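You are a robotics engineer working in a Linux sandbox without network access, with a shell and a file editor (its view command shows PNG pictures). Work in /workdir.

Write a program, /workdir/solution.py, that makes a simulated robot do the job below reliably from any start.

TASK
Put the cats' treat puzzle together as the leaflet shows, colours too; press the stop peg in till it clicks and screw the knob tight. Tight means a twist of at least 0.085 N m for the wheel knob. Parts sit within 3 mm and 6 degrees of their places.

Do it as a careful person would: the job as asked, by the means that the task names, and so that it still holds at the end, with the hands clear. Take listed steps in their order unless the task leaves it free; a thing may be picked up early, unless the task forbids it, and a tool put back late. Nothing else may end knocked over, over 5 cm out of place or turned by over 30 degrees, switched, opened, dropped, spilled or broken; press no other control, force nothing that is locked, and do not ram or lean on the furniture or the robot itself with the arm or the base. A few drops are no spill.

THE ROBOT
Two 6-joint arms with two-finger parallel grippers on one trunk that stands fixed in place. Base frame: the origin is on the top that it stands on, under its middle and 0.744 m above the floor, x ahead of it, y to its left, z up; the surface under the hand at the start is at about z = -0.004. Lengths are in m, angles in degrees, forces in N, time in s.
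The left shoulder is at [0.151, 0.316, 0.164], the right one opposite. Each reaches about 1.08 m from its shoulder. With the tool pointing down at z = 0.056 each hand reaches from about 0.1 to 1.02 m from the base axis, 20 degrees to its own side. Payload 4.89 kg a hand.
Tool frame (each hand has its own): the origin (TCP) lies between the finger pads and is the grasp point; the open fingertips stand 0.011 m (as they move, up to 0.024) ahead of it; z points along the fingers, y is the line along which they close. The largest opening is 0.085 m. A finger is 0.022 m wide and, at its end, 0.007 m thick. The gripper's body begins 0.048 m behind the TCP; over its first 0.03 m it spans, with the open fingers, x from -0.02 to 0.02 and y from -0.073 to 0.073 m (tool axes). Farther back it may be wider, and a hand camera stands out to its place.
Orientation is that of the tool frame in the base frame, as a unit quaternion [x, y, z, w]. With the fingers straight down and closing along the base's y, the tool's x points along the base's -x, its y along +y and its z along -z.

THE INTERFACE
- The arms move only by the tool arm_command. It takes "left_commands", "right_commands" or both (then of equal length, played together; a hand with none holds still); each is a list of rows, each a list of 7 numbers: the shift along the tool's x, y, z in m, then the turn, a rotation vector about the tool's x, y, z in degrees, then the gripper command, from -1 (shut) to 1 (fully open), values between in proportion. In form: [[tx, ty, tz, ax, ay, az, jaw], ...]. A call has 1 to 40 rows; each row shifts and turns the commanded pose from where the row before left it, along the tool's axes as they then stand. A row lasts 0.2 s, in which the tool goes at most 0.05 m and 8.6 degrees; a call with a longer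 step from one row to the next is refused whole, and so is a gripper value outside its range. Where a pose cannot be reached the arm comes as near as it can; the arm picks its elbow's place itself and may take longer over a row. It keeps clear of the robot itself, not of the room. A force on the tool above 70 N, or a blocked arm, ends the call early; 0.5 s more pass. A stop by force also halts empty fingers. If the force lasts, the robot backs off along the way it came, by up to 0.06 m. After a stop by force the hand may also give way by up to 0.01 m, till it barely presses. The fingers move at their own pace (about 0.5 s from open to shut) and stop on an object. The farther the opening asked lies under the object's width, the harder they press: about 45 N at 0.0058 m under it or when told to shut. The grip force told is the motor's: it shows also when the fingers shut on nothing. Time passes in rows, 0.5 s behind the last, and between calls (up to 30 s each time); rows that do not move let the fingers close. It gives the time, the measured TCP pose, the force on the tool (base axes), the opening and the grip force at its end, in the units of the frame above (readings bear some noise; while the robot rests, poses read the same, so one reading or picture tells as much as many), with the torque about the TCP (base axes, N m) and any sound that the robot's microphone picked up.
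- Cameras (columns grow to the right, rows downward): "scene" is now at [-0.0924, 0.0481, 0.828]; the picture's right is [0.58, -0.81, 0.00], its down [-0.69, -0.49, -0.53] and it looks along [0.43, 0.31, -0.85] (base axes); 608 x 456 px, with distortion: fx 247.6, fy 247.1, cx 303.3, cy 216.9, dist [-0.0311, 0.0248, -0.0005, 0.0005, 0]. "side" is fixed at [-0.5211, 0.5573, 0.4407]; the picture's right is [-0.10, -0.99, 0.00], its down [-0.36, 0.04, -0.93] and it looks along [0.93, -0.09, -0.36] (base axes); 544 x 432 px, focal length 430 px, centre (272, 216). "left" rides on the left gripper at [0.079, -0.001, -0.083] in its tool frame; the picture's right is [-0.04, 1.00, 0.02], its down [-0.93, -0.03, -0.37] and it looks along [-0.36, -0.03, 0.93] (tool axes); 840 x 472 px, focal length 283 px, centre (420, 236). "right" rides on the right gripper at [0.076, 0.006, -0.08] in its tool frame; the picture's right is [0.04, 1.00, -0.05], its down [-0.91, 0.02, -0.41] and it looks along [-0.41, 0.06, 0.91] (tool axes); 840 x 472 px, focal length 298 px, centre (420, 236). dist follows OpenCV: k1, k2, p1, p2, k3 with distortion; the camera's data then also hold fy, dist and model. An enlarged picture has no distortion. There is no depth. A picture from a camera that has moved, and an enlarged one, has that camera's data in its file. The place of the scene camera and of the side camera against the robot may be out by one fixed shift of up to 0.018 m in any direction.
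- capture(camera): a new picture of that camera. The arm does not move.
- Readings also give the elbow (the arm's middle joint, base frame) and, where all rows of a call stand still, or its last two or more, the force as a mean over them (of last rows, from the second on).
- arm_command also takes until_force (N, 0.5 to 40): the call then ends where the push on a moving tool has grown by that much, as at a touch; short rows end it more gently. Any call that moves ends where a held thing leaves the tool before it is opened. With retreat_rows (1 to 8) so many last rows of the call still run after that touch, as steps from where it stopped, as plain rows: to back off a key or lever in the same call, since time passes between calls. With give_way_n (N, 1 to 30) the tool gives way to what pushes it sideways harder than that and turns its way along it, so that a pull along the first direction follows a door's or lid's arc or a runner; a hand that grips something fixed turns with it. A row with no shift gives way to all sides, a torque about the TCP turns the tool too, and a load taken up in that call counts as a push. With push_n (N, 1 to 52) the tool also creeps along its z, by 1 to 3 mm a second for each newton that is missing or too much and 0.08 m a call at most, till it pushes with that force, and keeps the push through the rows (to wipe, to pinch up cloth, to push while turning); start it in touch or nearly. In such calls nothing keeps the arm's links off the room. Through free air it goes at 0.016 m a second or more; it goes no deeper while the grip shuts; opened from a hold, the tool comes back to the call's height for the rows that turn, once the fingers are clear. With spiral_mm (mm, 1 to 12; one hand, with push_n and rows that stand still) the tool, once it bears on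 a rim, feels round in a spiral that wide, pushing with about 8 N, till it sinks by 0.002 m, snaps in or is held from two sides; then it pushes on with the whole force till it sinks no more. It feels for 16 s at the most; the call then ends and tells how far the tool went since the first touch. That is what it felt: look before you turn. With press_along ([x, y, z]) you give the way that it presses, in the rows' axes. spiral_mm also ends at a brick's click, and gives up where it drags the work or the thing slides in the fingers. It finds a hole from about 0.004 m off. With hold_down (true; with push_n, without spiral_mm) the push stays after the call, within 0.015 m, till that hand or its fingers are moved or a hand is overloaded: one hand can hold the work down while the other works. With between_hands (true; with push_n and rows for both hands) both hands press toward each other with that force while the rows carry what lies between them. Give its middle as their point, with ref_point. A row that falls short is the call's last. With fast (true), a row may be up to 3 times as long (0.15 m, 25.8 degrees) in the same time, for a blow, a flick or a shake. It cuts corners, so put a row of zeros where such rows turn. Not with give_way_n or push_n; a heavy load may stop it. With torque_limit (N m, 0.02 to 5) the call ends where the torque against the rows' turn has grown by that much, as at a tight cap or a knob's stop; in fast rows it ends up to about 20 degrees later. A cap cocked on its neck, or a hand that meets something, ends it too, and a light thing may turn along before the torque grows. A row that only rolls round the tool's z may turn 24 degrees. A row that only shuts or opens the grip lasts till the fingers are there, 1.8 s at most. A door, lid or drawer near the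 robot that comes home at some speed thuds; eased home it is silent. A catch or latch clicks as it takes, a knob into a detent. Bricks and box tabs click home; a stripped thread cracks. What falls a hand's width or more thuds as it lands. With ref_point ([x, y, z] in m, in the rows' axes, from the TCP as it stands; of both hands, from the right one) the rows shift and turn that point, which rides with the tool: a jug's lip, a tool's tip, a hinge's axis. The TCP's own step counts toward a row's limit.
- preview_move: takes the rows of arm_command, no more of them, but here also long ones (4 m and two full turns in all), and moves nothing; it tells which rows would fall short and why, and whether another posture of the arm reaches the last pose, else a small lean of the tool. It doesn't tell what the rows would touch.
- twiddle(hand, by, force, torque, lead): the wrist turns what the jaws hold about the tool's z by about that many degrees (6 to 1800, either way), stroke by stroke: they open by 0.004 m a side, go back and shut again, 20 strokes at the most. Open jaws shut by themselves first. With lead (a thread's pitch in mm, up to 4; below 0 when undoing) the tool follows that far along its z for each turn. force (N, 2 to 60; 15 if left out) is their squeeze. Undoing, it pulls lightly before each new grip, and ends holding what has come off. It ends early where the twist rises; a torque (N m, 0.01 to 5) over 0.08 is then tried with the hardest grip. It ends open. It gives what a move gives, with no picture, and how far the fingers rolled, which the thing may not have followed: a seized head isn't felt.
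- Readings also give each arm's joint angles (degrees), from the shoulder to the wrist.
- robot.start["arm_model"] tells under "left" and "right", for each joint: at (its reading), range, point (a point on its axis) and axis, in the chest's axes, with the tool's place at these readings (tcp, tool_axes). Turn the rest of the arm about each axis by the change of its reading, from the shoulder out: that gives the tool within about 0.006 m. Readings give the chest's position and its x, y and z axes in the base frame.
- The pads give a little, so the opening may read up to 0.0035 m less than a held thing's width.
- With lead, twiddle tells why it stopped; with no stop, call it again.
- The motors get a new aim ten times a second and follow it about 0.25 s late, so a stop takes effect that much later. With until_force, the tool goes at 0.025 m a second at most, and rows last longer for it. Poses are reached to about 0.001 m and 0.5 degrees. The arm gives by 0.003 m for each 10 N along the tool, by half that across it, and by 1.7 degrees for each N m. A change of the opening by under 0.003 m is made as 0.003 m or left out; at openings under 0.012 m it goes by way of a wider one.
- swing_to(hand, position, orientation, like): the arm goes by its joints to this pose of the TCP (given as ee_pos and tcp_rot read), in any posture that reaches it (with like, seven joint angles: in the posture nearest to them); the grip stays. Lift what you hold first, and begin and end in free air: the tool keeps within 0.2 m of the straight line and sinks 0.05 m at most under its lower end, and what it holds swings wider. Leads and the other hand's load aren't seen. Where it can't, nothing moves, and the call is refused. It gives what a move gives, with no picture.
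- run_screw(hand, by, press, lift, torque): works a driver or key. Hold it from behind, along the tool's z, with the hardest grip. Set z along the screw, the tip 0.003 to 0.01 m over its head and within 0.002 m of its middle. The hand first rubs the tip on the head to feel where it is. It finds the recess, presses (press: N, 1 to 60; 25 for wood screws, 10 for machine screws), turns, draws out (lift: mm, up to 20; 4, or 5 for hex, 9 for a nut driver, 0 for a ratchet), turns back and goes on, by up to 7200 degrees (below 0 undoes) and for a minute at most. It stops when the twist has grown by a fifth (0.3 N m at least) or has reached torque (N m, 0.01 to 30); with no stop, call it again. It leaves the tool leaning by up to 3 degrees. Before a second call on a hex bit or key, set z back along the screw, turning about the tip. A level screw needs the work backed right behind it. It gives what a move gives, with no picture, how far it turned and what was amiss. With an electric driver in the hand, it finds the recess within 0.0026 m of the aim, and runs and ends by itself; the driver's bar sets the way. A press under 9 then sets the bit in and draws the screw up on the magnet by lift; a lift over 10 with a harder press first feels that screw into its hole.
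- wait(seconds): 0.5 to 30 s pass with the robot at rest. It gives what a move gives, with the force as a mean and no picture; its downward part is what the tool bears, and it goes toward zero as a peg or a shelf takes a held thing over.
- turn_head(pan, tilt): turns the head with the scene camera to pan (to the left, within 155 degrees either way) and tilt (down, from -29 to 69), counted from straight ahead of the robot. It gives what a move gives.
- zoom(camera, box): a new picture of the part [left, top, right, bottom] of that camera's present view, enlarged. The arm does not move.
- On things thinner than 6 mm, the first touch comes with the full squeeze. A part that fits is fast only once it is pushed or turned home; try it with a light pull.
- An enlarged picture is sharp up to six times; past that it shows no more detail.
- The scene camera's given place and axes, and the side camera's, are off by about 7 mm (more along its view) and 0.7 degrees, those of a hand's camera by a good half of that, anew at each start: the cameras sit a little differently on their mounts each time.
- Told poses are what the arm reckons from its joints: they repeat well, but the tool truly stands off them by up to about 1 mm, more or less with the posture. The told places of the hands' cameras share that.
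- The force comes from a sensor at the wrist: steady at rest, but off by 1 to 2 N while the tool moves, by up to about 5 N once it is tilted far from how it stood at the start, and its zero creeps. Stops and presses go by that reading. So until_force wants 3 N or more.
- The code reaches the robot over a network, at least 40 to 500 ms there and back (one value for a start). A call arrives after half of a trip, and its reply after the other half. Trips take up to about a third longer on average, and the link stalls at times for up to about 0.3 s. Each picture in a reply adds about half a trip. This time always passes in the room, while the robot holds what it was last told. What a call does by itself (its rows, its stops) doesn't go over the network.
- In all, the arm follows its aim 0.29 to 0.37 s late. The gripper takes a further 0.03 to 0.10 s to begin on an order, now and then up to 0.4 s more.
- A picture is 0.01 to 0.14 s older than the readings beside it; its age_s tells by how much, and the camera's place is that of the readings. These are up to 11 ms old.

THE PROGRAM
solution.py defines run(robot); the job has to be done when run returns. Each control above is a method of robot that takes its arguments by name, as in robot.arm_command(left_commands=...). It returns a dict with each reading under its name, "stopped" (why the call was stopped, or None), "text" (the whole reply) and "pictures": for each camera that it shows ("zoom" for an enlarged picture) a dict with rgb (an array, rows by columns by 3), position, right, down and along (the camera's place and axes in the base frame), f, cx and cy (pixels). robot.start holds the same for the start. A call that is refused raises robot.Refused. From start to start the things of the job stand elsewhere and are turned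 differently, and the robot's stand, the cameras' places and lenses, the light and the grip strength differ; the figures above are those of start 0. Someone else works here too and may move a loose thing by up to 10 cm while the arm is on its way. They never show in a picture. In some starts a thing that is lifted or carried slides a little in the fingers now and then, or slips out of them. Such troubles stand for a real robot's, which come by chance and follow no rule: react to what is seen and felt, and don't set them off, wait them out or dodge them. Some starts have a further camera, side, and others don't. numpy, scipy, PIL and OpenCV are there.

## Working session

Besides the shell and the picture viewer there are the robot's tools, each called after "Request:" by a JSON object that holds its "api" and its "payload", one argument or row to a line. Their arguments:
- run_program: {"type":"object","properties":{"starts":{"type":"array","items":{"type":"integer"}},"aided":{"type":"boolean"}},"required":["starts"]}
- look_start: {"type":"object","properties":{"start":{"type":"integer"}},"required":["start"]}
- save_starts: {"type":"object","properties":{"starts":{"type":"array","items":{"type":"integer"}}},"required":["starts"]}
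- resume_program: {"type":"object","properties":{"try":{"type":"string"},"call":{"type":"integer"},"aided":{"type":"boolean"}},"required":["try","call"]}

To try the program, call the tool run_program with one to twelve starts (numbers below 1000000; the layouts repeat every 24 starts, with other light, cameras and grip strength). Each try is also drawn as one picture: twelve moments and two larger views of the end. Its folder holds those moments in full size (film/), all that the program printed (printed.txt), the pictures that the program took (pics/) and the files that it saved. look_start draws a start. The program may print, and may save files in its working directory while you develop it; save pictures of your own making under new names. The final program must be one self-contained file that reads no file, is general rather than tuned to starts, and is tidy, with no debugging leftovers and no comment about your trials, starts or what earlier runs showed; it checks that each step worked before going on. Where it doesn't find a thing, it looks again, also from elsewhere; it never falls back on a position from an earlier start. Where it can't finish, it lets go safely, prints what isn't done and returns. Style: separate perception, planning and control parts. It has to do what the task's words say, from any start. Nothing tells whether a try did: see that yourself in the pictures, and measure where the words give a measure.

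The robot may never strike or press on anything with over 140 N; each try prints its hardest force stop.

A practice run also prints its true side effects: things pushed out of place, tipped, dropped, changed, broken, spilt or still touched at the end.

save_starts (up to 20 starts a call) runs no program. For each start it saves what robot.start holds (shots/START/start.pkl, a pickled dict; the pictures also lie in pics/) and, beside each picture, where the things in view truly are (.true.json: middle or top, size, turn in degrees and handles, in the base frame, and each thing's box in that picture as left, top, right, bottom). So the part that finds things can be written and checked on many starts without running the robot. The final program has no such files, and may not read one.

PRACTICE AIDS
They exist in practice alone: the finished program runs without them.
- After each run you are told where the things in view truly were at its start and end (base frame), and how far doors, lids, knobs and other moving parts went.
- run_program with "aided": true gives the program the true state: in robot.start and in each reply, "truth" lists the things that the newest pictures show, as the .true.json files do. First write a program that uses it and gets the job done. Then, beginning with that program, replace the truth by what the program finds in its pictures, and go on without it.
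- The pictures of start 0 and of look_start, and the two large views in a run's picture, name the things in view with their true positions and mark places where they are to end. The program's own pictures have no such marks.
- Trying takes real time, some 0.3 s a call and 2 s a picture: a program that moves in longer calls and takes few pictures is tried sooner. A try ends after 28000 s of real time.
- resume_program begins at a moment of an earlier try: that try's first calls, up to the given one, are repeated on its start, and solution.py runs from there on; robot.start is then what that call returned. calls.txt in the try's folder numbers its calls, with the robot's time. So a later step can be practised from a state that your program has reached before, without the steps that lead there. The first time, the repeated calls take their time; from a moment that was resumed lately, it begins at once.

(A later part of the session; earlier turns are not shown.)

Request:
{"api": "run_program", "payload": {
  "starts": [0,5,6,7,8,9],
  "aided": true
}}

```text
start 0: the program ran to its end; ended at 431 s after 344 calls; force stops 0; side effects: none; picture: runs/018_start0/film.png
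truly, at the start (base frame, m): puzzle board middle [0.391, 0.407, 0.024], turned -124.0 degrees; blue slider middle [0.18, 0.08, 0.014], turned -177.0 degrees; treat cup middle [0.265, 0.048, 0.011], turned -135.0 degrees; blue dome middle [0.41, 0.684, 0.014], turned -142.0 degrees; yellow slider middle [0.087, 0.276, 0.014], turned -127.0 degrees; treat cup middle [0.668, 0.463, 0.011], turned -104.0 degrees; yellow dome middle [0.698, 0.601, 0.014], turned -134.0 degrees; red slider middle [0.208, 0.256, 0.014], turned -126.0 degrees; treat cup middle [0.452, 0.752, 0.011], turned -126.0 degrees; red dome middle [0.69, 0.766, 0.014], turned -118.0 degrees; treat wheel middle [0.306, 0.181, 0.005], turned -123.0 degrees; stop peg middle [0.516, 0.569, 0.011], turned -106.0 degrees; wheel knob middle [0.044, 0.181, 0.005], turned 173.0 degrees; puzzle leaflet middle [0.56, 0.138, 0.123], turned -141.0 degrees
truly, at the end (base frame, m): puzzle board middle [0.391, 0.407, 0.024], turned -124.0 degrees; blue slider middle [0.402, 0.518, 0.041], turned -121.0 degrees; treat cup middle [0.416, 0.359, 0.026], turned -125.0 degrees; blue dome middle [0.456, 0.419, 0.053], turned -175.0 degrees; yellow slider middle [0.372, 0.474, 0.041], turned -122.0 degrees; treat cup middle [0.456, 0.42, 0.026], turned -107.0 degrees; yellow dome middle [0.416, 0.358, 0.053], turned -154.0 degrees; red slider middle [0.342, 0.43, 0.041], turned -124.0 degrees; treat cup middle [0.497, 0.481, 0.026], turned -160.0 degrees; red dome middle [0.497, 0.48, 0.053], turned -137.0 degrees; treat wheel middle [0.306, 0.181, 0.005], turned -123.0 degrees; stop peg middle [0.311, 0.382, 0.026], turned -85.0 degrees; wheel knob middle [0.044, 0.181, 0.005], turned 173.0 degrees; puzzle leaflet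 middle [0.56, 0.138, 0.123], turned -141.0 degrees
green wheel: the green wheel has moved
green wheel: the green wheel has moved
green wheel: the green wheel has moved
green wheel: the green wheel has moved
Stopped: the green wheel could not be fitted.
Not done: green wheel, black knob.

start 5: the program ran to its end; ended at 834 s after 412 calls; force stops 0; side effects: none; picture: runs/018_start5/film.png
truly, at the start (base frame, m): puzzle board middle [0.298, 0.266, 0.02], turned -133.0 degrees; red slider middle [0.416, 0.44, 0.011], turned 172.0 degrees; treat cup middle [0.229, 0.38, 0.009], turned -93.0 degrees; red dome middle [0.614, 0.485, 0.011], turned -141.0 degrees; yellow slider middle [-0.097, 0.132, 0.011], turned 177.0 degrees; treat cup middle [0.375, 0.525, 0.009], turned -129.0 degrees; yellow dome middle [0.464, 0.55, 0.011], turned -86.0 degrees; blue slider middle [0.136, 0.008, 0.011], turned 88.0 degrees; treat cup middle [0.107, 0.268, 0.009], turned -151.0 degrees; blue dome middle [0.538, 0.383, 0.011], turned -95.0 degrees; treat wheel middle [0.228, -0.031, 0.003], turned -133.0 degrees; stop peg middle [0.031, 0.081, 0.009], turned -150.0 degrees; wheel knob middle [0.009, -0.103, 0.003], turned -134.0 degrees; puzzle leaflet middle [0.538, 0.136, 0.121], turned -138.0 degrees
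truly, at the end (base frame, m): puzzle board middle [0.297, 0.265, 0.02], turned -134.0 degrees; red slider middle [0.326, 0.362, 0.035], turned 45.0 degrees; treat cup middle [0.402, 0.313, 0.022], turned -60.0 degrees; red dome middle [0.357, 0.266, 0.046], turned -155.0 degrees; yellow slider middle [0.292, 0.329, 0.035], turned -134.0 degrees; treat cup middle [0.357, 0.266, 0.022], turned -174.0 degrees; yellow dome middle [0.312, 0.22, 0.046], turned -129.0 degrees; blue slider middle [0.259, 0.295, 0.035], turned -132.0 degrees; treat cup middle [0.311, 0.22, 0.022], turned -106.0 degrees; blue dome middle [0.403, 0.313, 0.046], turned -110.0 degrees; treat wheel middle [0.261, 0.168, 0.028], turned -134.0 degrees; stop peg middle [0.223, 0.256, 0.023], turned 46.0 degrees; wheel knob middle [0.261, 0.168, 0.045], turned -150.0 degrees; puzzle leaflet middle [0.538, 0.136, 0.121], turned -138.0 degrees
The puzzle is together.

start 6: the program ran to its end; ended at 708 s after 388 calls; force stops 0; side effects: none; picture: runs/018_start6/film.png
truly, at the start (base frame, m): puzzle board middle [0.359, 0.313, 0.023], turned -122.0 degrees; blue slider middle [0.18, 0.18, 0.014], turned -119.0 degrees; treat cup middle [0.426, 0.616, 0.012], turned -170.0 degrees; blue dome middle [0.545, 0.488, 0.014], turned -138.0 degrees; yellow slider middle [0.07, 0.097, 0.014], turned -140.0 degrees; treat cup middle [0.572, 0.792, 0.012], turned -130.0 degrees; yellow dome middle [0.276, 0.58, 0.014], turned -154.0 degrees; red slider middle [0.054, 0.233, 0.014], turned -100.0 degrees; treat cup middle [0.525, 0.601, 0.012], turned -155.0 degrees; red dome middle [0.478, 0.55, 0.014], turned -114.0 degrees; treat wheel middle [0.254, 0.103, 0.006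], turned -121.0 degrees; stop peg middle [0.091, 0.181, 0.012], turned -157.0 degrees; wheel knob middle [0.185, 0.064, 0.005], turned -105.0 degrees; puzzle leaflet middle [0.587, 0.154, 0.13], turned -128.0 degrees
truly, at the end (base frame, m): puzzle board middle [0.397, 0.296, 0.023], turned -149.0 degrees; blue slider middle [0.453, 0.387, 0.04], turned -149.0 degrees; treat cup middle [0.459, 0.281, 0.026], turned 131.0 degrees; blue dome middle [0.46, 0.28, 0.051], turned 177.0 degrees; yellow slider middle [0.41, 0.361, 0.04], turned -149.0 degrees; treat cup middle [0.518, 0.317, 0.026], turned 171.0 degrees; yellow dome middle [0.399, 0.246, 0.051], turned 118.0 degrees; red slider middle [0.364, 0.335, 0.04], turned 31.0 degrees; treat cup middle [0.399, 0.245, 0.026], turned 146.0 degrees; red dome middle [0.518, 0.317, 0.051], turned -159.0 degrees; treat wheel middle [0.334, 0.205, 0.032], turned -150.0 degrees; stop peg middle [0.319, 0.306, 0.026], turned 150.0 degrees; wheel knob middle [0.334, 0.205, 0.05], turned -61.0 degrees; puzzle leaflet middle [0.587, 0.154, 0.13], turned -128.0 degrees
The puzzle is together.

start 7: the program ran to its end; ended at 824 s after 476 calls; force stops 0; side effects: none; picture: runs/018_start7/film.png
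truly, at the start (base frame, m): puzzle board middle [0.252, 0.257, 0.024], turned -126.0 degrees; blue slider middle [0.519, 0.53, 0.015], turned 44.0 degrees; treat cup middle [-0.025, 0.108, 0.013], turned -100.0 degrees; blue dome middle [0.349, 0.423, 0.015], turned -126.0 degrees; yellow slider middle [0.297, 0.554, 0.015], turned 16.0 degrees; treat cup middle [0.031, -0.121, 0.013], turned -159.0 degrees; yellow dome middle [0.478, 0.391, 0.015], turned -140.0 degrees; red slider middle [0.404, 0.486, 0.015], turned 5.0 degrees; treat cup middle [0.095, 0.067, 0.013], turned -105.0 degrees; red dome middle [0.396, 0.58, 0.015], turned -150.0 degrees; treat wheel middle [0.156, -0.043, 0.007], turned -124.0 degrees; wheel knob middle [0.045, -0.21, 0.007], turned -106.0 degrees; puzzle leaflet middle [0.457, -0.026, 0.142], turned -141.0 degrees
truly, at the end (base frame, m): puzzle board middle [0.253, 0.258, 0.024], turned -126.0 degrees; blue slider middle [0.267, 0.361, 0.04], turned 54.0 degrees; treat cup middle [0.354, 0.322, 0.026], turned -46.0 degrees; blue dome middle [0.349, 0.423, 0.015], turned -126.0 degrees; yellow slider middle [0.239, 0.32, 0.04], turned -125.0 degrees; treat cup middle [0.314, 0.267, 0.026], turned -136.0 degrees; yellow dome middle [0.478, 0.391, 0.015], turned -140.0 degrees; red slider middle [0.21, 0.281, 0.04], turned -126.0 degrees; treat cup middle [0.095, 0.067, 0.013], turned -105.0 degrees; red dome middle [0.396, 0.58, 0.015], turned -150.0 degrees; treat wheel middle [0.156, -0.043, 0.007], turned -124.0 degrees; stop peg middle [0.18, 0.238, 0.027], turned -84.0 degrees; wheel knob middle [0.045, -0.21, 0.007], turned -106.0 degrees
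blue slider: the left hand does not get to its place
blue slider: the blue slider is not in the track
yellow slider: the left hand does not get to its place
yellow slider: the yellow slider is not in the track
red slider: the left hand does not get to its place
red slider: the red slider is not in the track
steel cup: no steel cup is to be seen
steel cup: no steel cup is to be seen
steel cup: no steel cup is to be seen
steel cup: no steel cup is to be seen
Stopped: the steel cup could not be fitted.
Not done: steel cup, red dome, blue dome, yellow dome, green wheel, black knob.

start 8: the program ran to its end; ended at 310 s after 191 calls; force stops 0; side effects: none; picture: runs/018_start8/film.png
truly, at the start (base frame, m): puzzle board middle [0.405, 0.387, 0.02], turned -129.0 degrees; red slider middle [0.4, 0.681, 0.009], turned 19.0 degrees; treat cup middle [0.299, 0.571, 0.007], turned -143.0 degrees; red dome middle [0.576, 0.848, 0.01], turned -89.0 degrees; yellow slider middle [0.11, 0.304, 0.009], turned -158.0 degrees; treat cup middle [0.146, 0.203, 0.007], turned -79.0 degrees; yellow dome middle [0.592, 0.654, 0.01], turned -129.0 degrees; blue slider middle [0.254, 0.215, 0.009], turned -132.0 degrees; treat cup middle [0.518, 0.676, 0.007], turned -136.0 degrees; blue dome middle [0.543, 0.595, 0.01], turned -124.0 degrees; treat wheel middle [0.326, 0.161, 0.001], turned -135.0 degrees; stop peg middle [0.187, 0.161, 0.007], turned -119.0 degrees; wheel knob middle [0.088, 0.055, 0.0], turned -136.0 degrees; puzzle leaflet middle [0.579, 0.181, 0.127], turned -130.0 degrees
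truly, at the end (base frame, m): puzzle board middle [0.405, 0.387, 0.02], turned -129.0 degrees; red slider middle [0.428, 0.501, 0.037], turned 50.0 degrees; treat cup middle [0.299, 0.571, 0.007], turned -143.0 degrees; red dome middle [0.576, 0.848, 0.01], turned -89.0 degrees; yellow slider middle [0.394, 0.457, 0.037], turned -130.0 degrees; treat cup middle [0.146, 0.203, 0.007], turned -79.0 degrees; yellow dome middle [0.592, 0.654, 0.01], turned -129.0 degrees; blue slider middle [0.359, 0.417, 0.037], turned -129.0 degrees; treat cup middle [0.518, 0.676, 0.007], turned -136.0 degrees; blue dome middle [0.543, 0.595, 0.01], turned -124.0 degrees; treat wheel middle [0.326, 0.161, 0.001], turned -135.0 degrees; stop peg middle [0.129, 0.152, 0.007], turned -119.0 degrees; wheel knob middle [0.088, 0.055, 0.0], turned -136.0 degrees; puzzle leaflet middle [0.579, 0.181, 0.127], turned -130.0 degrees
black stop peg: the black stop peg is not where it was
black stop peg: the black stop peg has moved
black stop peg: the black stop peg has moved
black stop peg: the black stop peg has moved
Stopped: the black stop peg could not be fitted.
Not done: black stop peg, steel cup, steel cup, steel cup, blue dome, red dome, yellow dome, green wheel, black knob.

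start 9: the program ran to its end; ended at 744 s after 451 calls; force stops 0; side effects: none; picture: runs/018_start9/film.png
truly, at the start (base frame, m): puzzle board middle [0.466, 0.305, 0.023], turned -115.0 degrees; blue slider middle [0.554, 0.691, 0.014], turned 93.0 degrees; treat cup middle [0.609, 0.477, 0.012], turned -152.0 degrees; blue dome middle [0.101, 0.108, 0.014], turned -103.0 degrees; yellow slider middle [0.603, 0.636, 0.014], turned 41.0 degrees; treat cup middle [0.497, 0.608, 0.012], turned -179.0 degrees; yellow dome middle [0.427, 0.58, 0.014], turned -131.0 degrees; red slider middle [0.087, 0.26, 0.014], turned -146.0 degrees; treat cup middle [0.244, 0.174, 0.012], turned -161.0 degrees; red dome middle [0.645, 0.754, 0.014], turned -153.0 degrees; treat wheel middle [0.3, 0.123, 0.006], turned -171.0 degrees; stop peg middle [0.269, 0.036, 0.012], turned -155.0 degrees; wheel knob middle [0.171, 0.057, 0.005], turned -110.0 degrees; puzzle leaflet middle [0.658, 0.146, 0.135], turned -131.0 degrees
truly, at the end (base frame, m): puzzle board middle [0.464, 0.305, 0.023], turned -116.0 degrees; blue slider middle [0.46, 0.409, 0.039], turned 66.0 degrees; treat cup middle [0.552, 0.386, 0.025], turned -178.0 degrees; blue dome middle [0.522, 0.325, 0.05], turned -25.0 degrees; yellow slider middle [0.44, 0.365, 0.039], turned 65.0 degrees; treat cup middle [0.523, 0.325, 0.025], turned 140.0 degrees; yellow dome middle [0.493, 0.264, 0.05], turned 174.0 degrees; red slider middle [0.417, 0.321, 0.039], turned -117.0 degrees; treat cup middle [0.493, 0.264, 0.025], turned -142.0 degrees; red dome middle [0.551, 0.385, 0.05], turned 166.0 degrees; treat wheel middle [0.461, 0.196, 0.031], turned -117.0 degrees; stop peg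 middle [0.394, 0.272, 0.026], turned -54.0 degrees; wheel knob middle [0.46, 0.197, 0.049], turned -60.0 degrees
steel cup: the steel cup does not go in
green wheel: the green wheel slid in the fingers
The puzzle is together.
```

```bash
cd /workdir && wc -l src/*.py && cat src/80_job.py && cat src/67_fitter.py
```

```text
    93 src/00_head.py
   171 src/10_model.py
   175 src/20_view.py
   143 src/22_board.py
   117 src/23_leaflet.py
   222 src/24_parts.py
    82 src/40_kin.py
   224 src/41_space.py
   223 src/44_plan.py
   112 src/60_control.py
    68 src/61_camera.py
    39 src/63_rig.py
   154 src/65_observer.py
   294 src/67_fitter.py
   105 src/80_job.py
  2222 total
# ======================================================================================
# The job
# ======================================================================================

ATTEMPTS = 4


class Job:
    """Works through the leaflet's steps, checking each one."""

    def __init__(self, robot):
        self.rig = Rig(robot)
        self.observer = Observer(self.rig)
        self.fitter = Fitter(self.rig, self.observer)
        self.scene, self.steps = self.rig.scene, []

    def prepare(self):
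        self.observer.get_bearings()
        self.steps = assembly_steps(*self.observer.read_leaflet())
        self.observer.search(self.scene.board[:3, 3], 0.45, lambda: not self.observer.missing(), 10)

    def spare_parts(self, step):
        taken = [other.part for other in self.steps]
        return [part for part in self.scene.parts if part.name == step.name and part not in taken]

    def locate(self, step):
        """Gives the step a part, looking for one if none is known."""
        if step.part not in self.scene.parts:
            about, spread = (step.part.position, 0.12) if step.part else (self.scene.board[:3, 3], 0.45)
            self.observer.search(about, spread, lambda: self.spare_parts(step), 8, True, step.stages(self.scene))
            if not self.spare_parts(step):
                raise Setback(f"no {step.name} is to be seen")
            step.part = max(self.spare_parts(step), key=lambda part: part.fitted)

    def fetch(self, step):
        """Takes the step's part; if it lies toppled, or no grip suits both ends of its way, moves it first."""
        fitter, part, scale, landing = self.fitter, step.part, self.scene.scale, step.landing(self.scene)
        tilts = (0,) if step.shape is KNOB else TILTS
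        for _ in range(3):
            if not part.toppled and fitter.take(part, lambda space: transfers(space, scale, part, landing, tilts)):
                return
            if not fitter.take(part, lambda space: (rightings if part.toppled else transfers)(space, scale, part)):
                break
            fitter.set_aside()
        raise Setback(f"the {step.name} cannot be taken")

    def check_seat(self, step):
        """Looks whether the part sits at its place."""
        arm, part = self.fitter.arm, step.part
        self.observer.track_board(arm)
        if not self.observer.inspect(arm, part, 0.008):
            self.fitter.lose(part, "is not at its place")
        offset = inverse(step.seat(self.scene)) @ part.frame
        if np.linalg.norm(offset[:2, 3]) > 0.0022 or (part.shape is WHEEL and abs(yaw_of(offset)) > 4):
            part.fitted = part.shape in (SLIDER, PEG, KNOB)
            raise Setback(f"the {part.name} sits off its place")

    def carry_out(self, step):
        fitter = self.fitter
        self.locate(step)
        if not step.part.fitted:
            self.fetch(step)
            fitter.insert(step)
        fastenings = {SLIDER: fitter.slide_home, PEG: fitter.press_home, KNOB: fitter.screw_tight}
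        if step.shape in fastenings:
            fastenings[step.shape](step)
        self.check_seat(step)

    def complete(self, step):
        self.fitter.aims, self.fitter.shunned = [], []
        for _ in range(ATTEMPTS):
            try:
                self.fitter.get_clear()
                self.carry_out(step)
            except Setback as setback:
                print(f"{step.name}: {setback}")
                self.fitter.shunned += self.fitter.aims[-1:]
            else:
                step.done = True
                return
        raise Setback(f"the {step.name} could not be fitted")

    def assemble(self):
        self.prepare()
        for step in self.steps:
            self.complete(step)

    def stand_down(self):
        with suppress(Setback):
            self.fitter.get_clear()
        for arm in (self.fitter.arm, self.rig.other(self.fitter.arm)):
            with suppress(Setback):
                self.rig.park(arm)


def run(robot):
    job = Job(robot)
    try:
        job.assemble()
    except Setback as setback:
        print(f"Stopped: {setback}.")
    finally:
        job.stand_down()
    undone = [step.name for step in job.steps if not step.done] if job.steps else ["the whole puzzle"]
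    print(f"Not done: {', '.join(undone)}." if undone else "The puzzle is together.")
PEG_PUSHES = (20, 35, 45, 52)    # N
THREAD_PITCH = 1.0               # mm
KNOB_TORQUE = 0.13               # N m; the job asks for 0.085 at least


@dataclass
class Hold:
    """A part in the hand."""
    part: Part
    grip: Grip
    in_tool: np.ndarray


class Handler:
    """Takes parts, carries them and sets them down, with whichever hand suits."""

    def __init__(self, rig, observer):
        self.rig, self.observer, self.scene = rig, observer, rig.scene
        self.arm, self.hold = rig.left, None
        self.close_in = False    # whether the hand is down among the things
        self.aims = []           # the tool poses that were aimed for
        self.shunned = []        # those at which something went wrong

    def lose(self, part, why):
        self.observer.forget(part)
        raise Setback(f"the {part.name} {why}")

    def approach(self, part, frame, grips, play):
        """Brings a hand to its stand-off from the first of grips(space) on a frame that it can get to."""
        rig = self.rig
        for arm, choosy in itertools.product((rig.left, rig.right), (True, False)):
            for grip in grips(rig.space(arm, part)):
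                tool = frame @ grip.tool
                if choosy and any(np.less(gap(tool, other), (0.01, 12)).all() for other in self.shunned):
                    continue
                rig.park(rig.other(arm))
                self.arm = arm
                if not (rig.cameras[arm].calibrated or self.observer.calibrate(arm)):
                    raise Setback(f"the {arm.name} camera could not be calibrated")
                arm.asked_opening = grip.width + play
                way = rig.way_to(arm, tool @ STAND_OFF, [tool @ pose(Z * 0.004 * choosy)])
                if way:
                    self.aims.append(tool)
                    arm.follow(way)
                    return grip
        return None

    def reach(self, tool):
        self.close_in = True
        self.arm.follow(straight(self.arm.tool, tool @ pose(-0.035 * Z), 0.02))
        self.arm.settle(tool)

    def let_go(self):
        """Opens the jaws if they grip, and draws the hand back to its stand-off."""
        self.hold, self.close_in = None, True
        if self.arm.squeezing and self.arm.opening > 0.002:
            self.arm.set_jaws(self.arm.opening + PLAY[1])
        self.arm.follow(straight(self.arm.tool, self.arm.tool @ STAND_OFF, 0.015))
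        self.close_in = False

    def take(self, part, grips):
        """Takes a part with one of grips(space); tells whether a hand can get to one."""
        planned = part.frame
        grip = self.approach(part, planned, grips, PLAY[0])
        if grip is None:
            return False
        arm = self.arm
        for radius, move in ((0.012, self.reach), (0.004, arm.settle)):
            if not self.observer.inspect(arm, part, radius):
                self.lose(part, "is not where it was")
            if np.greater(gap(part.frame, planned), (0.005, 6)).any():
                raise Setback(f"the {part.name} has moved")
            move(part.frame @ grip.tool)
        arm.set_jaws(0.0 if part.shape is PEG else grip.width - 0.008)
        if abs(arm.opening - grip.width + 0.001) > 0.0035:
            arm.set_jaws(grip.width + PLAY[0])
            raise Setback(f"the fingers did not shut on the {part.name}")
        in_tool = inverse(arm.tool) @ part.frame
        self.hold = Hold(part, grip, shifted(in_tool, -Y * in_tool[1, 3]))
        part.fitted, part.sunk = False, 0.0
        arm.follow([shifted(arm.tool, Z * LIFT)])
        self.rise_over_board()
        return True

    def held(self):
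        """The held part, where it is now."""
        part = self.hold.part
        part.frame = self.arm.tool @ self.hold.in_tool
        if self.arm.opening < self.arm.asked_opening + 0.002:
            self.hold, self.close_in = None, self.arm.tool[2, 3] < self.scene.board[2, 3] + 0.08
            self.lose(part, "slipped out of the fingers")
        return part

    def rise_over_board(self):
        """Lifts a held part straight up if it is among the board's fittings."""
        place = apply(inverse(self.scene.board), self.held().position)
        if (np.abs(place[:2]) < BOARD_SIZE[:2] / 2 * self.scene.scale).all() and place[2] < 0.035:
            self.arm.follow(straight(self.arm.tool, shifted(self.arm.tool, Z * (0.04 - place[2])), 0.005))

    def check_hold(self):
        """Measures how the part sits in the fingers; tells whether that is still as it was taken."""
        part, tool = self.held(), self.arm.tool
        seen, firm = fit_in_hand(self.observer.close_up(self.arm, part, 0.012), part, self.scene.scale, tool)
        self.hold.in_tool = inverse(tool) @ seen.frame
        self.held()
        return firm

    def set_down_poses(self, place):
        """Yields tool poses that put the held part on a place so that the left hand can easily take it again."""
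        arm, hold, scale, part = self.arm, self.hold, self.scene.scale, self.hold.part
        space, later = self.rig.space(arm, part), self.rig.space(self.rig.left, part)
        axes = set_down_axes(hold.in_tool, hold.grip.lean, heading(arm.tool[:3, 1]) - 90)
        frames = np.array([resting(part.shape, scale, place, turn(Z, spin) @ axes) for spin in SPINS])
        merits = merit(space, pose(Z * 0.008) @ frames @ inverse(hold.in_tool), arm.opening + PLAY[1])
        for frame in best_of(frames, merits + 1 - np.abs(wrap(SPINS)) / 200, 8 if hold.grip.lean else 1):
            if is_handy(later, scale, replace(part, frame=frame if hold.grip.lean else pose(place))):
                yield frame @ inverse(hold.in_tool)

    def carry_aside(self):
        """Takes the held part to over a bare and handy spot of the table; gives that spot."""
        arm, rig, tries = self.arm, self.rig, 0
        for place in spare_places(self.scene, self.hold.part, arm.tool[:3, 3]):
            goal = next(self.set_down_poses(place), None)
            way = goal is not None and rig.way_to(arm, shifted(goal, Z * 0.05), [goal], self.held())
            if way:
                arm.follow(way)
                self.check_hold()
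                tries += 1
                if is_bare(self.observer.past_parts(rig.cameras[arm].look()), place) or tries > 5:
                    return place
        raise Setback(f"there is no room to put the {self.hold.part.name} down")

    def set_aside(self):
        """Puts the held part down on the table, as upright as the grip allows."""
        arm, hold, part, place = self.arm, self.hold, self.hold.part, self.carry_aside()
        axes = set_down_axes(hold.in_tool, hold.grip.lean, heading(arm.tool[:3, 1]) - 90)
        goal = resting(part.shape, self.scene.scale, place, axes) @ inverse(hold.in_tool)
        room = self.rig.space(arm, part).room([goal], arm.opening)[0]
        arm.settle(shifted(goal, Z * 0.02))
        arm.feel(shifted(goal, -Z * np.clip(room - 0.002, -0.01, 0.008)), 3.0)
        self.held()
        if not hold.grip.lean:
            part.frame = upright([*part.position[:2], place[2]], yaw_of(part.frame))
        self.let_go()
        if not self.observer.inspect(arm, part, 0.016):
            self.lose(part, "did not stay as it was put")

    def get_clear(self):
        """Leaves the hand empty and in free air, whatever it was doing."""
        if self.hold:
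            self.rise_over_board()
            self.set_aside()
        elif self.close_in:
            self.let_go()


class Fitter(Handler):
    """Sets parts into the board and fastens them."""

    def __init__(self, rig, observer):
        super().__init__(rig, observer)
        self.clicks_before = 0

    def tool_for(self, frame):
        return frame @ upright(0 * Z, self.hold.grip.yaw) @ inverse(self.hold.in_tool)

    def lower(self, goal, forces):
        """Lets the held part down to a tool pose, stopping at each of the forces; tells how far it stays above."""
        arm = self.arm
        for force in forces:
            arm.feel(shifted(goal, -Z * MM), force)
            if arm.tool[2, 3] < goal[2, 3] + 0.0015 or arm.force[2] > 35:
                break
        short = arm.tool[2, 3] - goal[2, 3]
        arm.ease()
        return short

    def insert(self, step):
        """Carries the held part to the board and sets it into its place."""
        arm, scene = self.arm, self.scene
        depth = (scene.on_board(step.place, step.mouth) - step.landing(scene))[2, 3]
        for _ in range(3):
            self.rig.travel(arm, shifted(self.tool_for(step.landing(scene)), Z * (depth + HOVER)), self.held())
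            if not self.check_hold():
                raise Setback(f"the {step.name} slid in the fingers")
            if self.observer.track_board(arm) < 0.005:
                break
        goal, self.clicks_before = self.tool_for(step.landing(scene)), self.rig.link.clicks
        arm.settle(shifted(goal, Z * (depth + 0.003)))
        short = self.lower(goal, (4, 8, 12, 16, 20, 24) if step.shape is PEG else (4, 4, 7))
        if short > (0.003 if step.shape in (PEG, KNOB) else 0.002):
            raise Setback(f"the {step.name} does not go in")
        self.held()
        self.hold = None
        step.note(scene, step.landing(scene))
        if step.shape is KNOB:
            self.turn_knob(step.part, 360)
        self.let_go()

    def come_to(self, part, frame, grips, play):
        """Brings a hand to its stand-off from a part on the board, and measures the board from there."""
        grip = self.approach(part, frame, grips, play)
        if grip is None:
            raise Setback(f"the {part.name} cannot be reached")
        self.observer.track_board(self.arm)
        return grip

    def slide_home(self, step):
        """Pushes a slider along the track with the jaws loosely round its knob."""
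        scene, part = self.scene, step.part
        part.frame = part.frame @ upright(0 * Z, 180 * (gap(part.frame, scene.board)[1] > 90))
        grip = self.come_to(part, part.frame, lambda space: cages(space, scene.scale, part.frame, step.seat(scene)),
                            PLAY[1])
        arm, seat = self.arm, step.seat(scene)
        if not self.observer.inspect(arm, part):
            self.lose(part, "is not in the track")
        offset = inverse(seat) @ part.frame
        if not part.sunk and (abs(offset[1, 3]) > 0.0025 or abs(yaw_of(offset)) > 5):
            part.fitted = False
            raise Setback(f"the {part.name} is not in line with the track")
        start = seat @ pose(X * offset[0, 3])
        self.reach(start @ grip.tool)
        arm.set_jaws(grip.width + 0.004)
        pushing = pose(-X * np.sign(offset[0, 3]) * (arm.opening - grip.width) / 2) @ grip.tool
        blocked = any(arm.feel(stop @ pushing, 5.0, 0.0025) for stop in straight(start, seat, 0.05))
        step.note(scene, seat @ pose(X * blocked * (inverse(seat) @ arm.tool @ inverse(pushing))[0, 3]))
        arm.settle(part.frame @ grip.tool)
        arm.set_jaws(grip.width + PLAY[1])
        self.let_go()
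        if blocked:
            raise Setback(f"the {part.name} sticks in the track")

    def touch_top(self, step):
        """Sets the shut fingertips on a part at its place; gives the tool's pose for when that is home."""
        scene = self.scene
        grip = self.come_to(step.part, step.seat(scene),
                            lambda space: presses(space, step.seat(scene), step.shape.height * scene.scale), 0.0)
        arm, home, self.close_in = self.arm, step.seat(scene) @ grip.tool, True
        arm.set_jaws(0.0)
        arm.follow(straight(arm.tool, shifted(home, Z * 0.022), 0.015))
        arm.settle(shifted(home, Z * 0.012))
        if not arm.feel(shifted(home, -Z * 0.004), 3.0):
            self.lose(step.part, "is not at its place")
        return home

    def press_home(self, step):
        """Presses on the peg until it clicks."""
        home, arm, link = self.touch_top(step), self.arm, self.rig.link
        for push in PEG_PUSHES:
            arm.command([arm.tool] * 8, push_n=push, press_along=(-arm.tool[2, :3]).tolist())
            if link.clicks > self.clicks_before:
                break
        arm.ease()
        arm.follow([shifted(arm.tool, Z * 0.004)])
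        arm.feel(shifted(home, -Z * 0.004), 3.0)
        proud = arm.tool[2, 3] - home[2, 3]
        self.let_go()
        if proud > (0.003 if link.clicks > self.clicks_before else 0.0015):
            raise Setback("the stop peg does not click home")
        step.note(self.scene, step.seat(self.scene))

    def turn_knob(self, knob, degrees):
        """Turns the knob stroke by stroke; tells whether the twist rose to the torque."""
        reply = self.arm.twiddle(degrees, KNOB_TORQUE, THREAD_PITCH)
        lowest = self.scene.on_board(STUD, AXLE_HEIGHT)[2, 3]
        sunk = np.sign(degrees) * abs(reply["fingers rolled"]) / 360 * THREAD_PITCH * MM
        knob.frame = shifted(knob.frame, -Z * min(sunk, knob.position[2] - lowest))
        return "rose to the torque" in (reply["stopped"] or "")

    def reach_knob(self, step):
        scene, knob = self.scene, step.part
        grip = self.come_to(knob, knob.frame, lambda space: transfers(space, scene.scale, knob, tilts=(0,)), PLAY[1])
        if not self.observer.inspect(self.arm, knob, 0.004):
            self.lose(knob, "is not on its stud")
        self.reach(knob.frame @ grip.tool)

    def screw_tight(self, step):
        """Turns the knob down its thread until it is tight, and feels whether it is all the way down."""
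        self.reach_knob(step)
        tight = any(self.turn_knob(step.part, 900) for _ in range(4))
        self.let_go()
        if not tight:
            raise Setback("the knob does not get tight")
        home = self.touch_top(step)
        proud = self.arm.tool[2, 3] - home[2, 3]
        self.let_go()
        if proud > 0.003:
            step.note(self.scene, shifted(step.seat(self.scene), Z * proud))
            self.reach_knob(step)
            self.turn_knob(step.part, -540)
            raise Setback("the knob binds on its thread")
        step.note(self.scene, step.seat(self.scene))
```

```bash
cd /workdir && cat src/65_observer.py && cat x_log.py && cat lg.sh && cat rv.py
```

```text
STOCK = {(shape, colour): 3 if shape is CUP else 1 for colour, shapes in SHAPES.items() for shape in shapes}


class Observer:
    """Takes the cameras round and keeps the scene up to date."""

    def __init__(self, rig):
        self.rig, self.scene = rig, rig.scene
        self.cells = self.lookouts = self.sights = None
        self.misses = []    # where a part was taken to be but was not

    def get_bearings(self):
        """Finds the board, the leaflet and the table, starting from high over all of them."""
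        rig, scene, views = self.rig, self.scene, []
        for arm in (rig.right, rig.left):
            rig.travel(arm, shifted(arm.tool, Z * max(0.01, 0.42 - arm.tool[2, 3])))
            if arm is rig.right:
                rig.park(arm)
        for azimuth, reach in ((5, 0.36), (-30, 0.4), (30, 0.3), (-10, 0.5)):
            views.append([self.look_from(rig.left, rig.space(rig.left).tucked(azimuth, 0.46, reach, roll))
                          for roll in (-110, 0, 110)])
            board = find_board(views[-1], scene.table, np.array([0.93, 1.0, 1.07]) * MM)
            leaflet = board and find_leaflet(views[-1], np.r_[board[0][:2, 3], scene.table])
            if leaflet:
                (scene.board, scene.scale), (scene.leaflet, scene.leaflet_width) = board, leaflet
                scene.edges = find_table_edges(views[-1], scene)
                if self.calibrate(rig.left, views[-1:]):
                    break
        else:
            raise Setback("the board and the leaflet were not found")
        leaflet = find_leaflet(views[-1], np.r_[scene.board[:2, 3], scene.table]) or leaflet
        scene.leaflet, scene.leaflet_width = leaflet
        scene.edges = find_table_edges(views[-1], scene)

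    def look_from(self, arm, tool, at=None):
        arm.asked_opening = WIDE_OPEN
        self.rig.travel(arm, tool)
        return self.rig.cameras[arm].look(at)

    def calibrate(self, arm, earlier=()):
        """Finds how a hand's camera sits; the first time, the board's size and height as well."""
        scene, camera = self.scene, self.rig.cameras[arm]
        groups = [[self.look_from(arm, tool) for tool in group]
                  for group in calibration_poses(self.rig.space(arm), scene)]
        groups = [[self.past_parts(view) for view in group] for group in groups + list(earlier)]
        board, scale, agreement = calibrate(groups, scene.board, scene.scale, keep_scale=not earlier)
        camera.calibrated = min(agreement) > 0.4
        if camera.calibrated and earlier:
            scene.board, scene.scale, scene.table = board, scale, board[2, 3] - BOARD_SIZE[2] * scale
        elif not camera.calibrated:
            camera.mount[:] = np.eye(4)
        return camera.calibrated

    def read_leaflet(self):
        """The colours of the sliders and the domes, as two readings from different places agree on."""
        frame, scale = leaflet_plan(self.scene)
        corners, readings = apply(frame, BOARD_SLAB * [1.4, 1.6, 0] * scale), []
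        for tool in reading_poses(self.rig.space(self.rig.left), self.scene):
            with suppress(Setback):
                reading = read_colours(self.look_from(self.rig.left, tool, corners), self.scene)
                if reading in readings:
                    return reading
                readings += [reading] if reading else []
        if len(readings) != 1:
            raise Setback("the leaflet could not be read")
        return readings[0]

    def past_parts(self, view):
        return view.hiding([solid for part in self.scene.parts for solid in part.solids(self.scene.scale)], 3)

    def track_board(self, arm):
        """Measures the loose board anew from where the hand is; tells how far it has moved."""
        scene, view = self.scene, self.rig.cameras[arm].look()
        board = fit_board(self.past_parts(view), scene.board, scene.scale, (0.006, 0.003, 0.001), height_known=True)
        if board_agreement(self.past_parts(view), board, scene.scale) < 0.45:
            found = find_board([view], scene.table, [scene.scale])
            if not found:
                raise Setback("the board is not where it was")
            board = fit_board(view, shifted(found[0], Z * (scene.board - found[0])[2, 3]), scene.scale, height_known=True)
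        motion, moved = board @ inverse(scene.board), gap(board, scene.board)[0]
        for part in scene.parts:
            part.frame = motion @ part.frame if part.fitted else part.frame
        scene.board = board
        return moved

    def close_up(self, arm, part, radius):
        scale = self.scene.scale
        reach = max(part.shape.radius, part.shape.height / 2) * scale + radius + 0.006
        return unobstructed(self.rig.cameras[arm].look(part.middle(scale) + BALL * reach), part, self.scene)

    def inspect(self, arm, part, radius=0.012):
        """Measures a part anew about where it was; tells whether it is there."""
        scale = self.scene.scale
        found = identify(self.close_up(arm, part, radius), [part], scale, radius)
        if found:
            yaw = yaw_of(found.frame @ inverse(part.frame))
            part.frame = turned(found, scale, (wrap(yaw, part.period) if part.period else 0.0) - yaw).frame
        return found is not None

    def missing(self):
        counts = Counter((part.shape, part.colour) for part in self.scene.parts)
        return [kind for kind, count in STOCK.items() if counts[kind] < count]

    def forget(self, part):
        self.scene.parts.remove(part)
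        self.misses.append(part.position)

    def believes(self, part):
        """Whether a newly seen part is one that is missing; where one was sought in vain, it takes more to tell."""
        misses = sum(np.linalg.norm(part.position - place) < 0.012 for place in self.misses)
        return ((part.shape, part.colour) in self.missing() and part.score > min(0.6 + 0.08 * misses, 0.85)
                and all(np.linalg.norm(part.position - known.position) > 0.015 for known in self.scene.parts))

    def scan(self, arm, astray, expected):
        """Adds to the scene the missing parts that the camera shows from where it is."""
        scene, view = self.scene, self.rig.cameras[arm].look()
        for colour in dict.fromkeys(colour for _, colour in self.missing()):
            shapes = [shape for shape in SHAPES[colour] if (shape, colour) in self.missing()]
            spots = spot_parts(view, scene, colour, shapes, astray, [p for p in expected if p.colour == colour])
            seen = [identify(self.close_up(arm, guesses[0], 0.02), guesses, scene.scale, 0.012) for guesses in spots[:4]]
            for part in sorted(filter(None, seen), key=lambda part: -part.score - 0.2 * part.fitted):
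                if self.believes(part):
                    scene.parts.append(part)

    def _chart(self):
        """Works out how well each lookout shows each cell of the table."""
        rig, scene, ticks = self.rig, self.scene, np.arange(-0.9, 0.9, 0.025)
        cells = np.array([(x, y, 0.015) for x in ticks for y in ticks]) + [*scene.board[:2, 3], scene.table]
        self.cells, self.lookouts, sights = cells[scene.from_edge(cells) > 0], lookouts(rig.space(rig.left)), []
        for tool in self.lookouts:
            view = rig.cameras[rig.left].foresee(tool, WIDE_OPEN).hiding([leaflet_solid(scene)])
            shown = view.shows(view.project(self.cells[:, None] + ring(0.02, 0, count=4))).all(1)
            offset = view.position - self.cells
            sights.append(shown * np.clip(3 * unit(offset)[:, 2] - 1.5, 0, 1))
        self.sights = np.array(sights)

    def search(self, about, spread, enough, looks, astray=False, expected=()):
        """Looks from one lookout after the other, the likeliest first, until enough() holds."""
        if self.sights is None:
            self._chart()
        arm, untried = self.rig.left, np.ones(len(self.lookouts))
        chance = 1 / (1 + (np.linalg.norm((self.cells - about)[:, :2], axis=1) / spread) ** 4)
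        for _ in range(looks):
            if enough():
                return
            self.rig.park(self.rig.right)
            best = (self.sights @ chance * untried).argmax()
            untried[best], arm.asked_opening = 0, WIDE_OPEN
            with suppress(Setback):
                self.rig.travel(arm, self.lookouts[best])
                self.scan(arm, astray, expected)
                chance *= 1 - 0.85 * self.sights[best]


# ---- dev logging
import pickle as _pk, time as _time, traceback as _tb
np.set_printoptions(precision=2, suppress=True, linewidth=200)
_LOG = open('log.txt', 'w'); _S = {'n': 0, 'pic': 0, 'job': None, 'looks': [], 'truth': None, 'tr': []}
def _log(*a):
    j = _S['job']
    print('[%d|%.0fs|cpu%.0f]' % (_S['n'], j.rig.link.readings['time_s'] if j else 0, _time.process_time()), *a, file=_LOG, flush=True)
def _tru(p, T=None):
    sc = _S['job'].scene; T = T or _S['truth']
    if not T: return 'sc %.2f' % p.score
    c = [t for t in T if t['name'].endswith(p.shape.name.split()[-1]) and (p.colour in t['name'] or p.shape not in (SLIDER, DOME))]
    if not c: return 'not in truth sc %.2f' % p.score
    t = min(c, key=lambda t: np.linalg.norm(t['centre'] - p.middle(sc.scale)))
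    return 'err %s yaw %.1f tilt %s/%.1f sc %.2f' % ((p.middle(sc.scale) - t['centre']) / MM, wrap(yaw_of(p.frame) - t['yaw'], p.shape.period) if p.shape.period else 0, t.get('tilt'), lean_of(p.frame), p.score)
_call = Link.call
def _c(self, name, **kw):
    _S['n'] += 1
    r = _call(self, name, **kw)
    if r.get('truth') is not None and name in ('capture', 'zoom'):
        _S['truth'] = r['truth']
    extra = [l[:150] for l in r['text'].split('\n') if l.startswith(('heard', 'stopped', 'fingers'))]
    if name == 'preview_move' and 'fall short' in r['text']: extra = [r['text'][:200].replace('\n', ' ')]
    if extra or 'push_n' in kw:
        h = 'right' if 'right_commands' in kw or kw.get('hand') == 'right' else 'left'
        _log('     ', name, {k: v for k, v in kw.items() if 'comm' not in k and k != 'press_along'}, r.get(h + '_ee_pos'), 'F', r.get(h + '_force'), 'open', r.get(h + '_opening'), [e.replace('the force on the tool changed by as much as was asked', 'FORCE')[:110].split('; the comm')[0] for e in extra])
    return r
Link.call = _c
def _snap():
    j = _S['job']
    if not j: return None
    sc = j.scene
    return dict(table=sc.table, scale=sc.scale, board=sc.board, leaflet=sc.leaflet, leaflet_width=sc.leaflet_width, edges=sc.edges,
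                parts=[(p.shape.name, p.colour, p.frame.copy(), p.score, p.fitted, p.sunk) for p in sc.parts])
_look = HandCamera.look
def _l(self, at=None):
    v = _look(self, at)
    rd = self.arm.link.readings
    _S['looks'].append(dict(n=_S['n'], by=[f.name for f in _tb.extract_stack()[-7:-1] if not f.name.startswith('_')], told=v.told, mount=self.mount.copy(), focal=v.focal, centre=v.centre, size=v.size,
        clear=np.packbits(v.clear), scene=_snap(), tool=self.arm.tool, opening=self.arm.opening, truth=rd.get('truth'), arm=self.arm.name))
    return v
HandCamera.look = _l
def _wrap(cls, name, after=None):
    f = getattr(cls, name)
    def _g(self, *a, **k):
        d = ' '.join(x.name for x in a if isinstance(x, (Part, Step, Arm)))
        if after is None: _log('>', name, d)
        r = f(self, *a, **k)
        if after: _log('  ', name, d, after(self, r, *a))
        return r
    setattr(cls, name, _g)
for _n in 'take insert set_aside slide_home press_home screw_tight touch_top'.split(): _wrap(Fitter, _n)
for _n in 'get_bearings search'.split(): _wrap(Observer, _n)
_wrap(Job, 'complete')
def _bt(self):
    b = [t for t in _S['truth'] or [] if t['name'] == 'puzzle board']
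    return 'err %s %.1f' % ((self.scene.board[:2, 3] - b[0]['centre'][:2]) / MM, wrap(yaw_of(self.scene.board) - b[0]['yaw'])) + ' z %.1f' % ((self.scene.table - b[0]['foot_top_z'][0]) / MM) if b else ''
_wrap(Observer, 'calibrate', lambda s, r, *a: '%s scale %.4f %s' % (r, s.scene.scale / MM, _bt(s)))
_wrap(Observer, 'read_leaflet', lambda s, r: r)
_wrap(Observer, 'track_board', lambda s, r, *a: 'moved %.1f %s' % (r / MM, _bt(s)))
_wrap(Observer, 'inspect', lambda s, r, arm, p, *a: '%s %s' % (r, _tru(identify.last)))
_wrap(Observer, 'scan', lambda s, r, arm, *a: '%s missing %s' % (arm.tool[:3, 3], [c + ' ' + k.name for k, c in s.missing()]))
_wrap(Fitter, 'check_hold', lambda s, r: '%s grip %s %s open %.1f' % (r, s.arm._reading('grip_force'), _tru(s.hold.part), (s.arm.opening - s.hold.grip.width) / MM))
_wrap(Fitter, 'lower', lambda s, r, *a: 'short %.1f' % (r / MM))
_wrap(Fitter, 'approach', lambda s, r, *a: 'None' if r is None else '%s tilt %.0f' % (s.arm.name, 180 - lean_of(s.arm.tool)))
_wrap(Job, 'check_seat', lambda s, r, st: 'off %s %.1f' % ((inverse(st.seat(s.scene)) @ st.part.frame)[:3, 3] / MM, yaw_of(inverse(st.seat(s.scene)) @ st.part.frame)))
_idf = identify
def identify(view, guesses, scale, radius):
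    r = _idf(view, guesses, scale, radius)
    if _tb.extract_stack()[-2].name != 'inspect' and (not r or r.score < 0.8 or r.toppled): _log('      identify', bool(r), identify.last.name, identify.last.position, _tru(identify.last))
    return r
_fih = fit_in_hand
def fit_in_hand(view, part, scale, tool):
    r = _fih(view, part, scale, tool); _log('      in hand: expected', _tru(part), '| fit', _tru(r[0]), r[1]); return r
_cal = calibrate
def calibrate(*a, **k):
    r = _cal(*a, **k); _log('      agreement', np.array(r[2])); return r
_si = Setback.__init__
def _sb(self, *a): _si(self, *a); _log('!! SETBACK', *a)
Setback.__init__ = _sb
_ji = Job.__init__
def _j(self, robot): _ji(self, robot); _S['job'] = self
Job.__init__ = _j
_run = run
def run(robot):
    try: _run(robot)
    except Exception: _log(_tb.format_exc()); print(_tb.format_exc()[-600:])
    _pk.dump(_S['looks'], open('looks.pkl', 'wb')); _log('end'); _LOG.close()
cut -c1-230 | sed 's/stopped in row/row/; s/ (left hand)//; s/|cpu[0-9]*//; s/arm_command//; s/until_force/uf/; s/ left / /; s/  */ /g' | grep -v -e '> search' -e 'check_hold  *True' -e preview_move
from dev import *
_SH={s.name:s for s in (SLIDER,CUP,DOME,PEG,WHEEL,KNOB)}
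_cache={}
def looks(d):
    d=d if d.startswith('runs') else 'runs/'+d
    if d not in _cache:
        L=pickle.load(open(d+'/looks.pkl','rb'))
        files=sorted([f for f in glob.glob(d+'/pics/*.png') if not os.path.basename(f).startswith('000_')],key=lambda f:int(os.path.basename(f).split('_')[0]))[2:]
        for l,f in zip(L,files): l['file']=f
        if len(L)!=len(files): print('mismatch',len(L),len(files))
        _cache[d]=L
    return _cache[d]
def load(l):
    im=np.float32(cv2.imread(l['file'])[:,:,::-1])/255
    v=View(l['told'],l['mount'],l['focal'],l['centre'],l['size'],im,np.unpackbits(l['clear'])[:l['size'][0]*l['size'][1]].reshape(l['size'][::-1])>0)
    s=dict(l['scene']);s['parts']=[Part(_SH[p[0]],*p[1:]) for p in s['parts']]
    return v,Scene(**s)
def look(d,n):
    l=[l for l in looks(d) if l['n']==n][0]
    return (*load(l),l)
def show(ims,cols=2,scale=1):
    if os.path.exists('pics/m.png'): os.remove('pics/m.png')
    mont(ims,cols,scale=scale)
```

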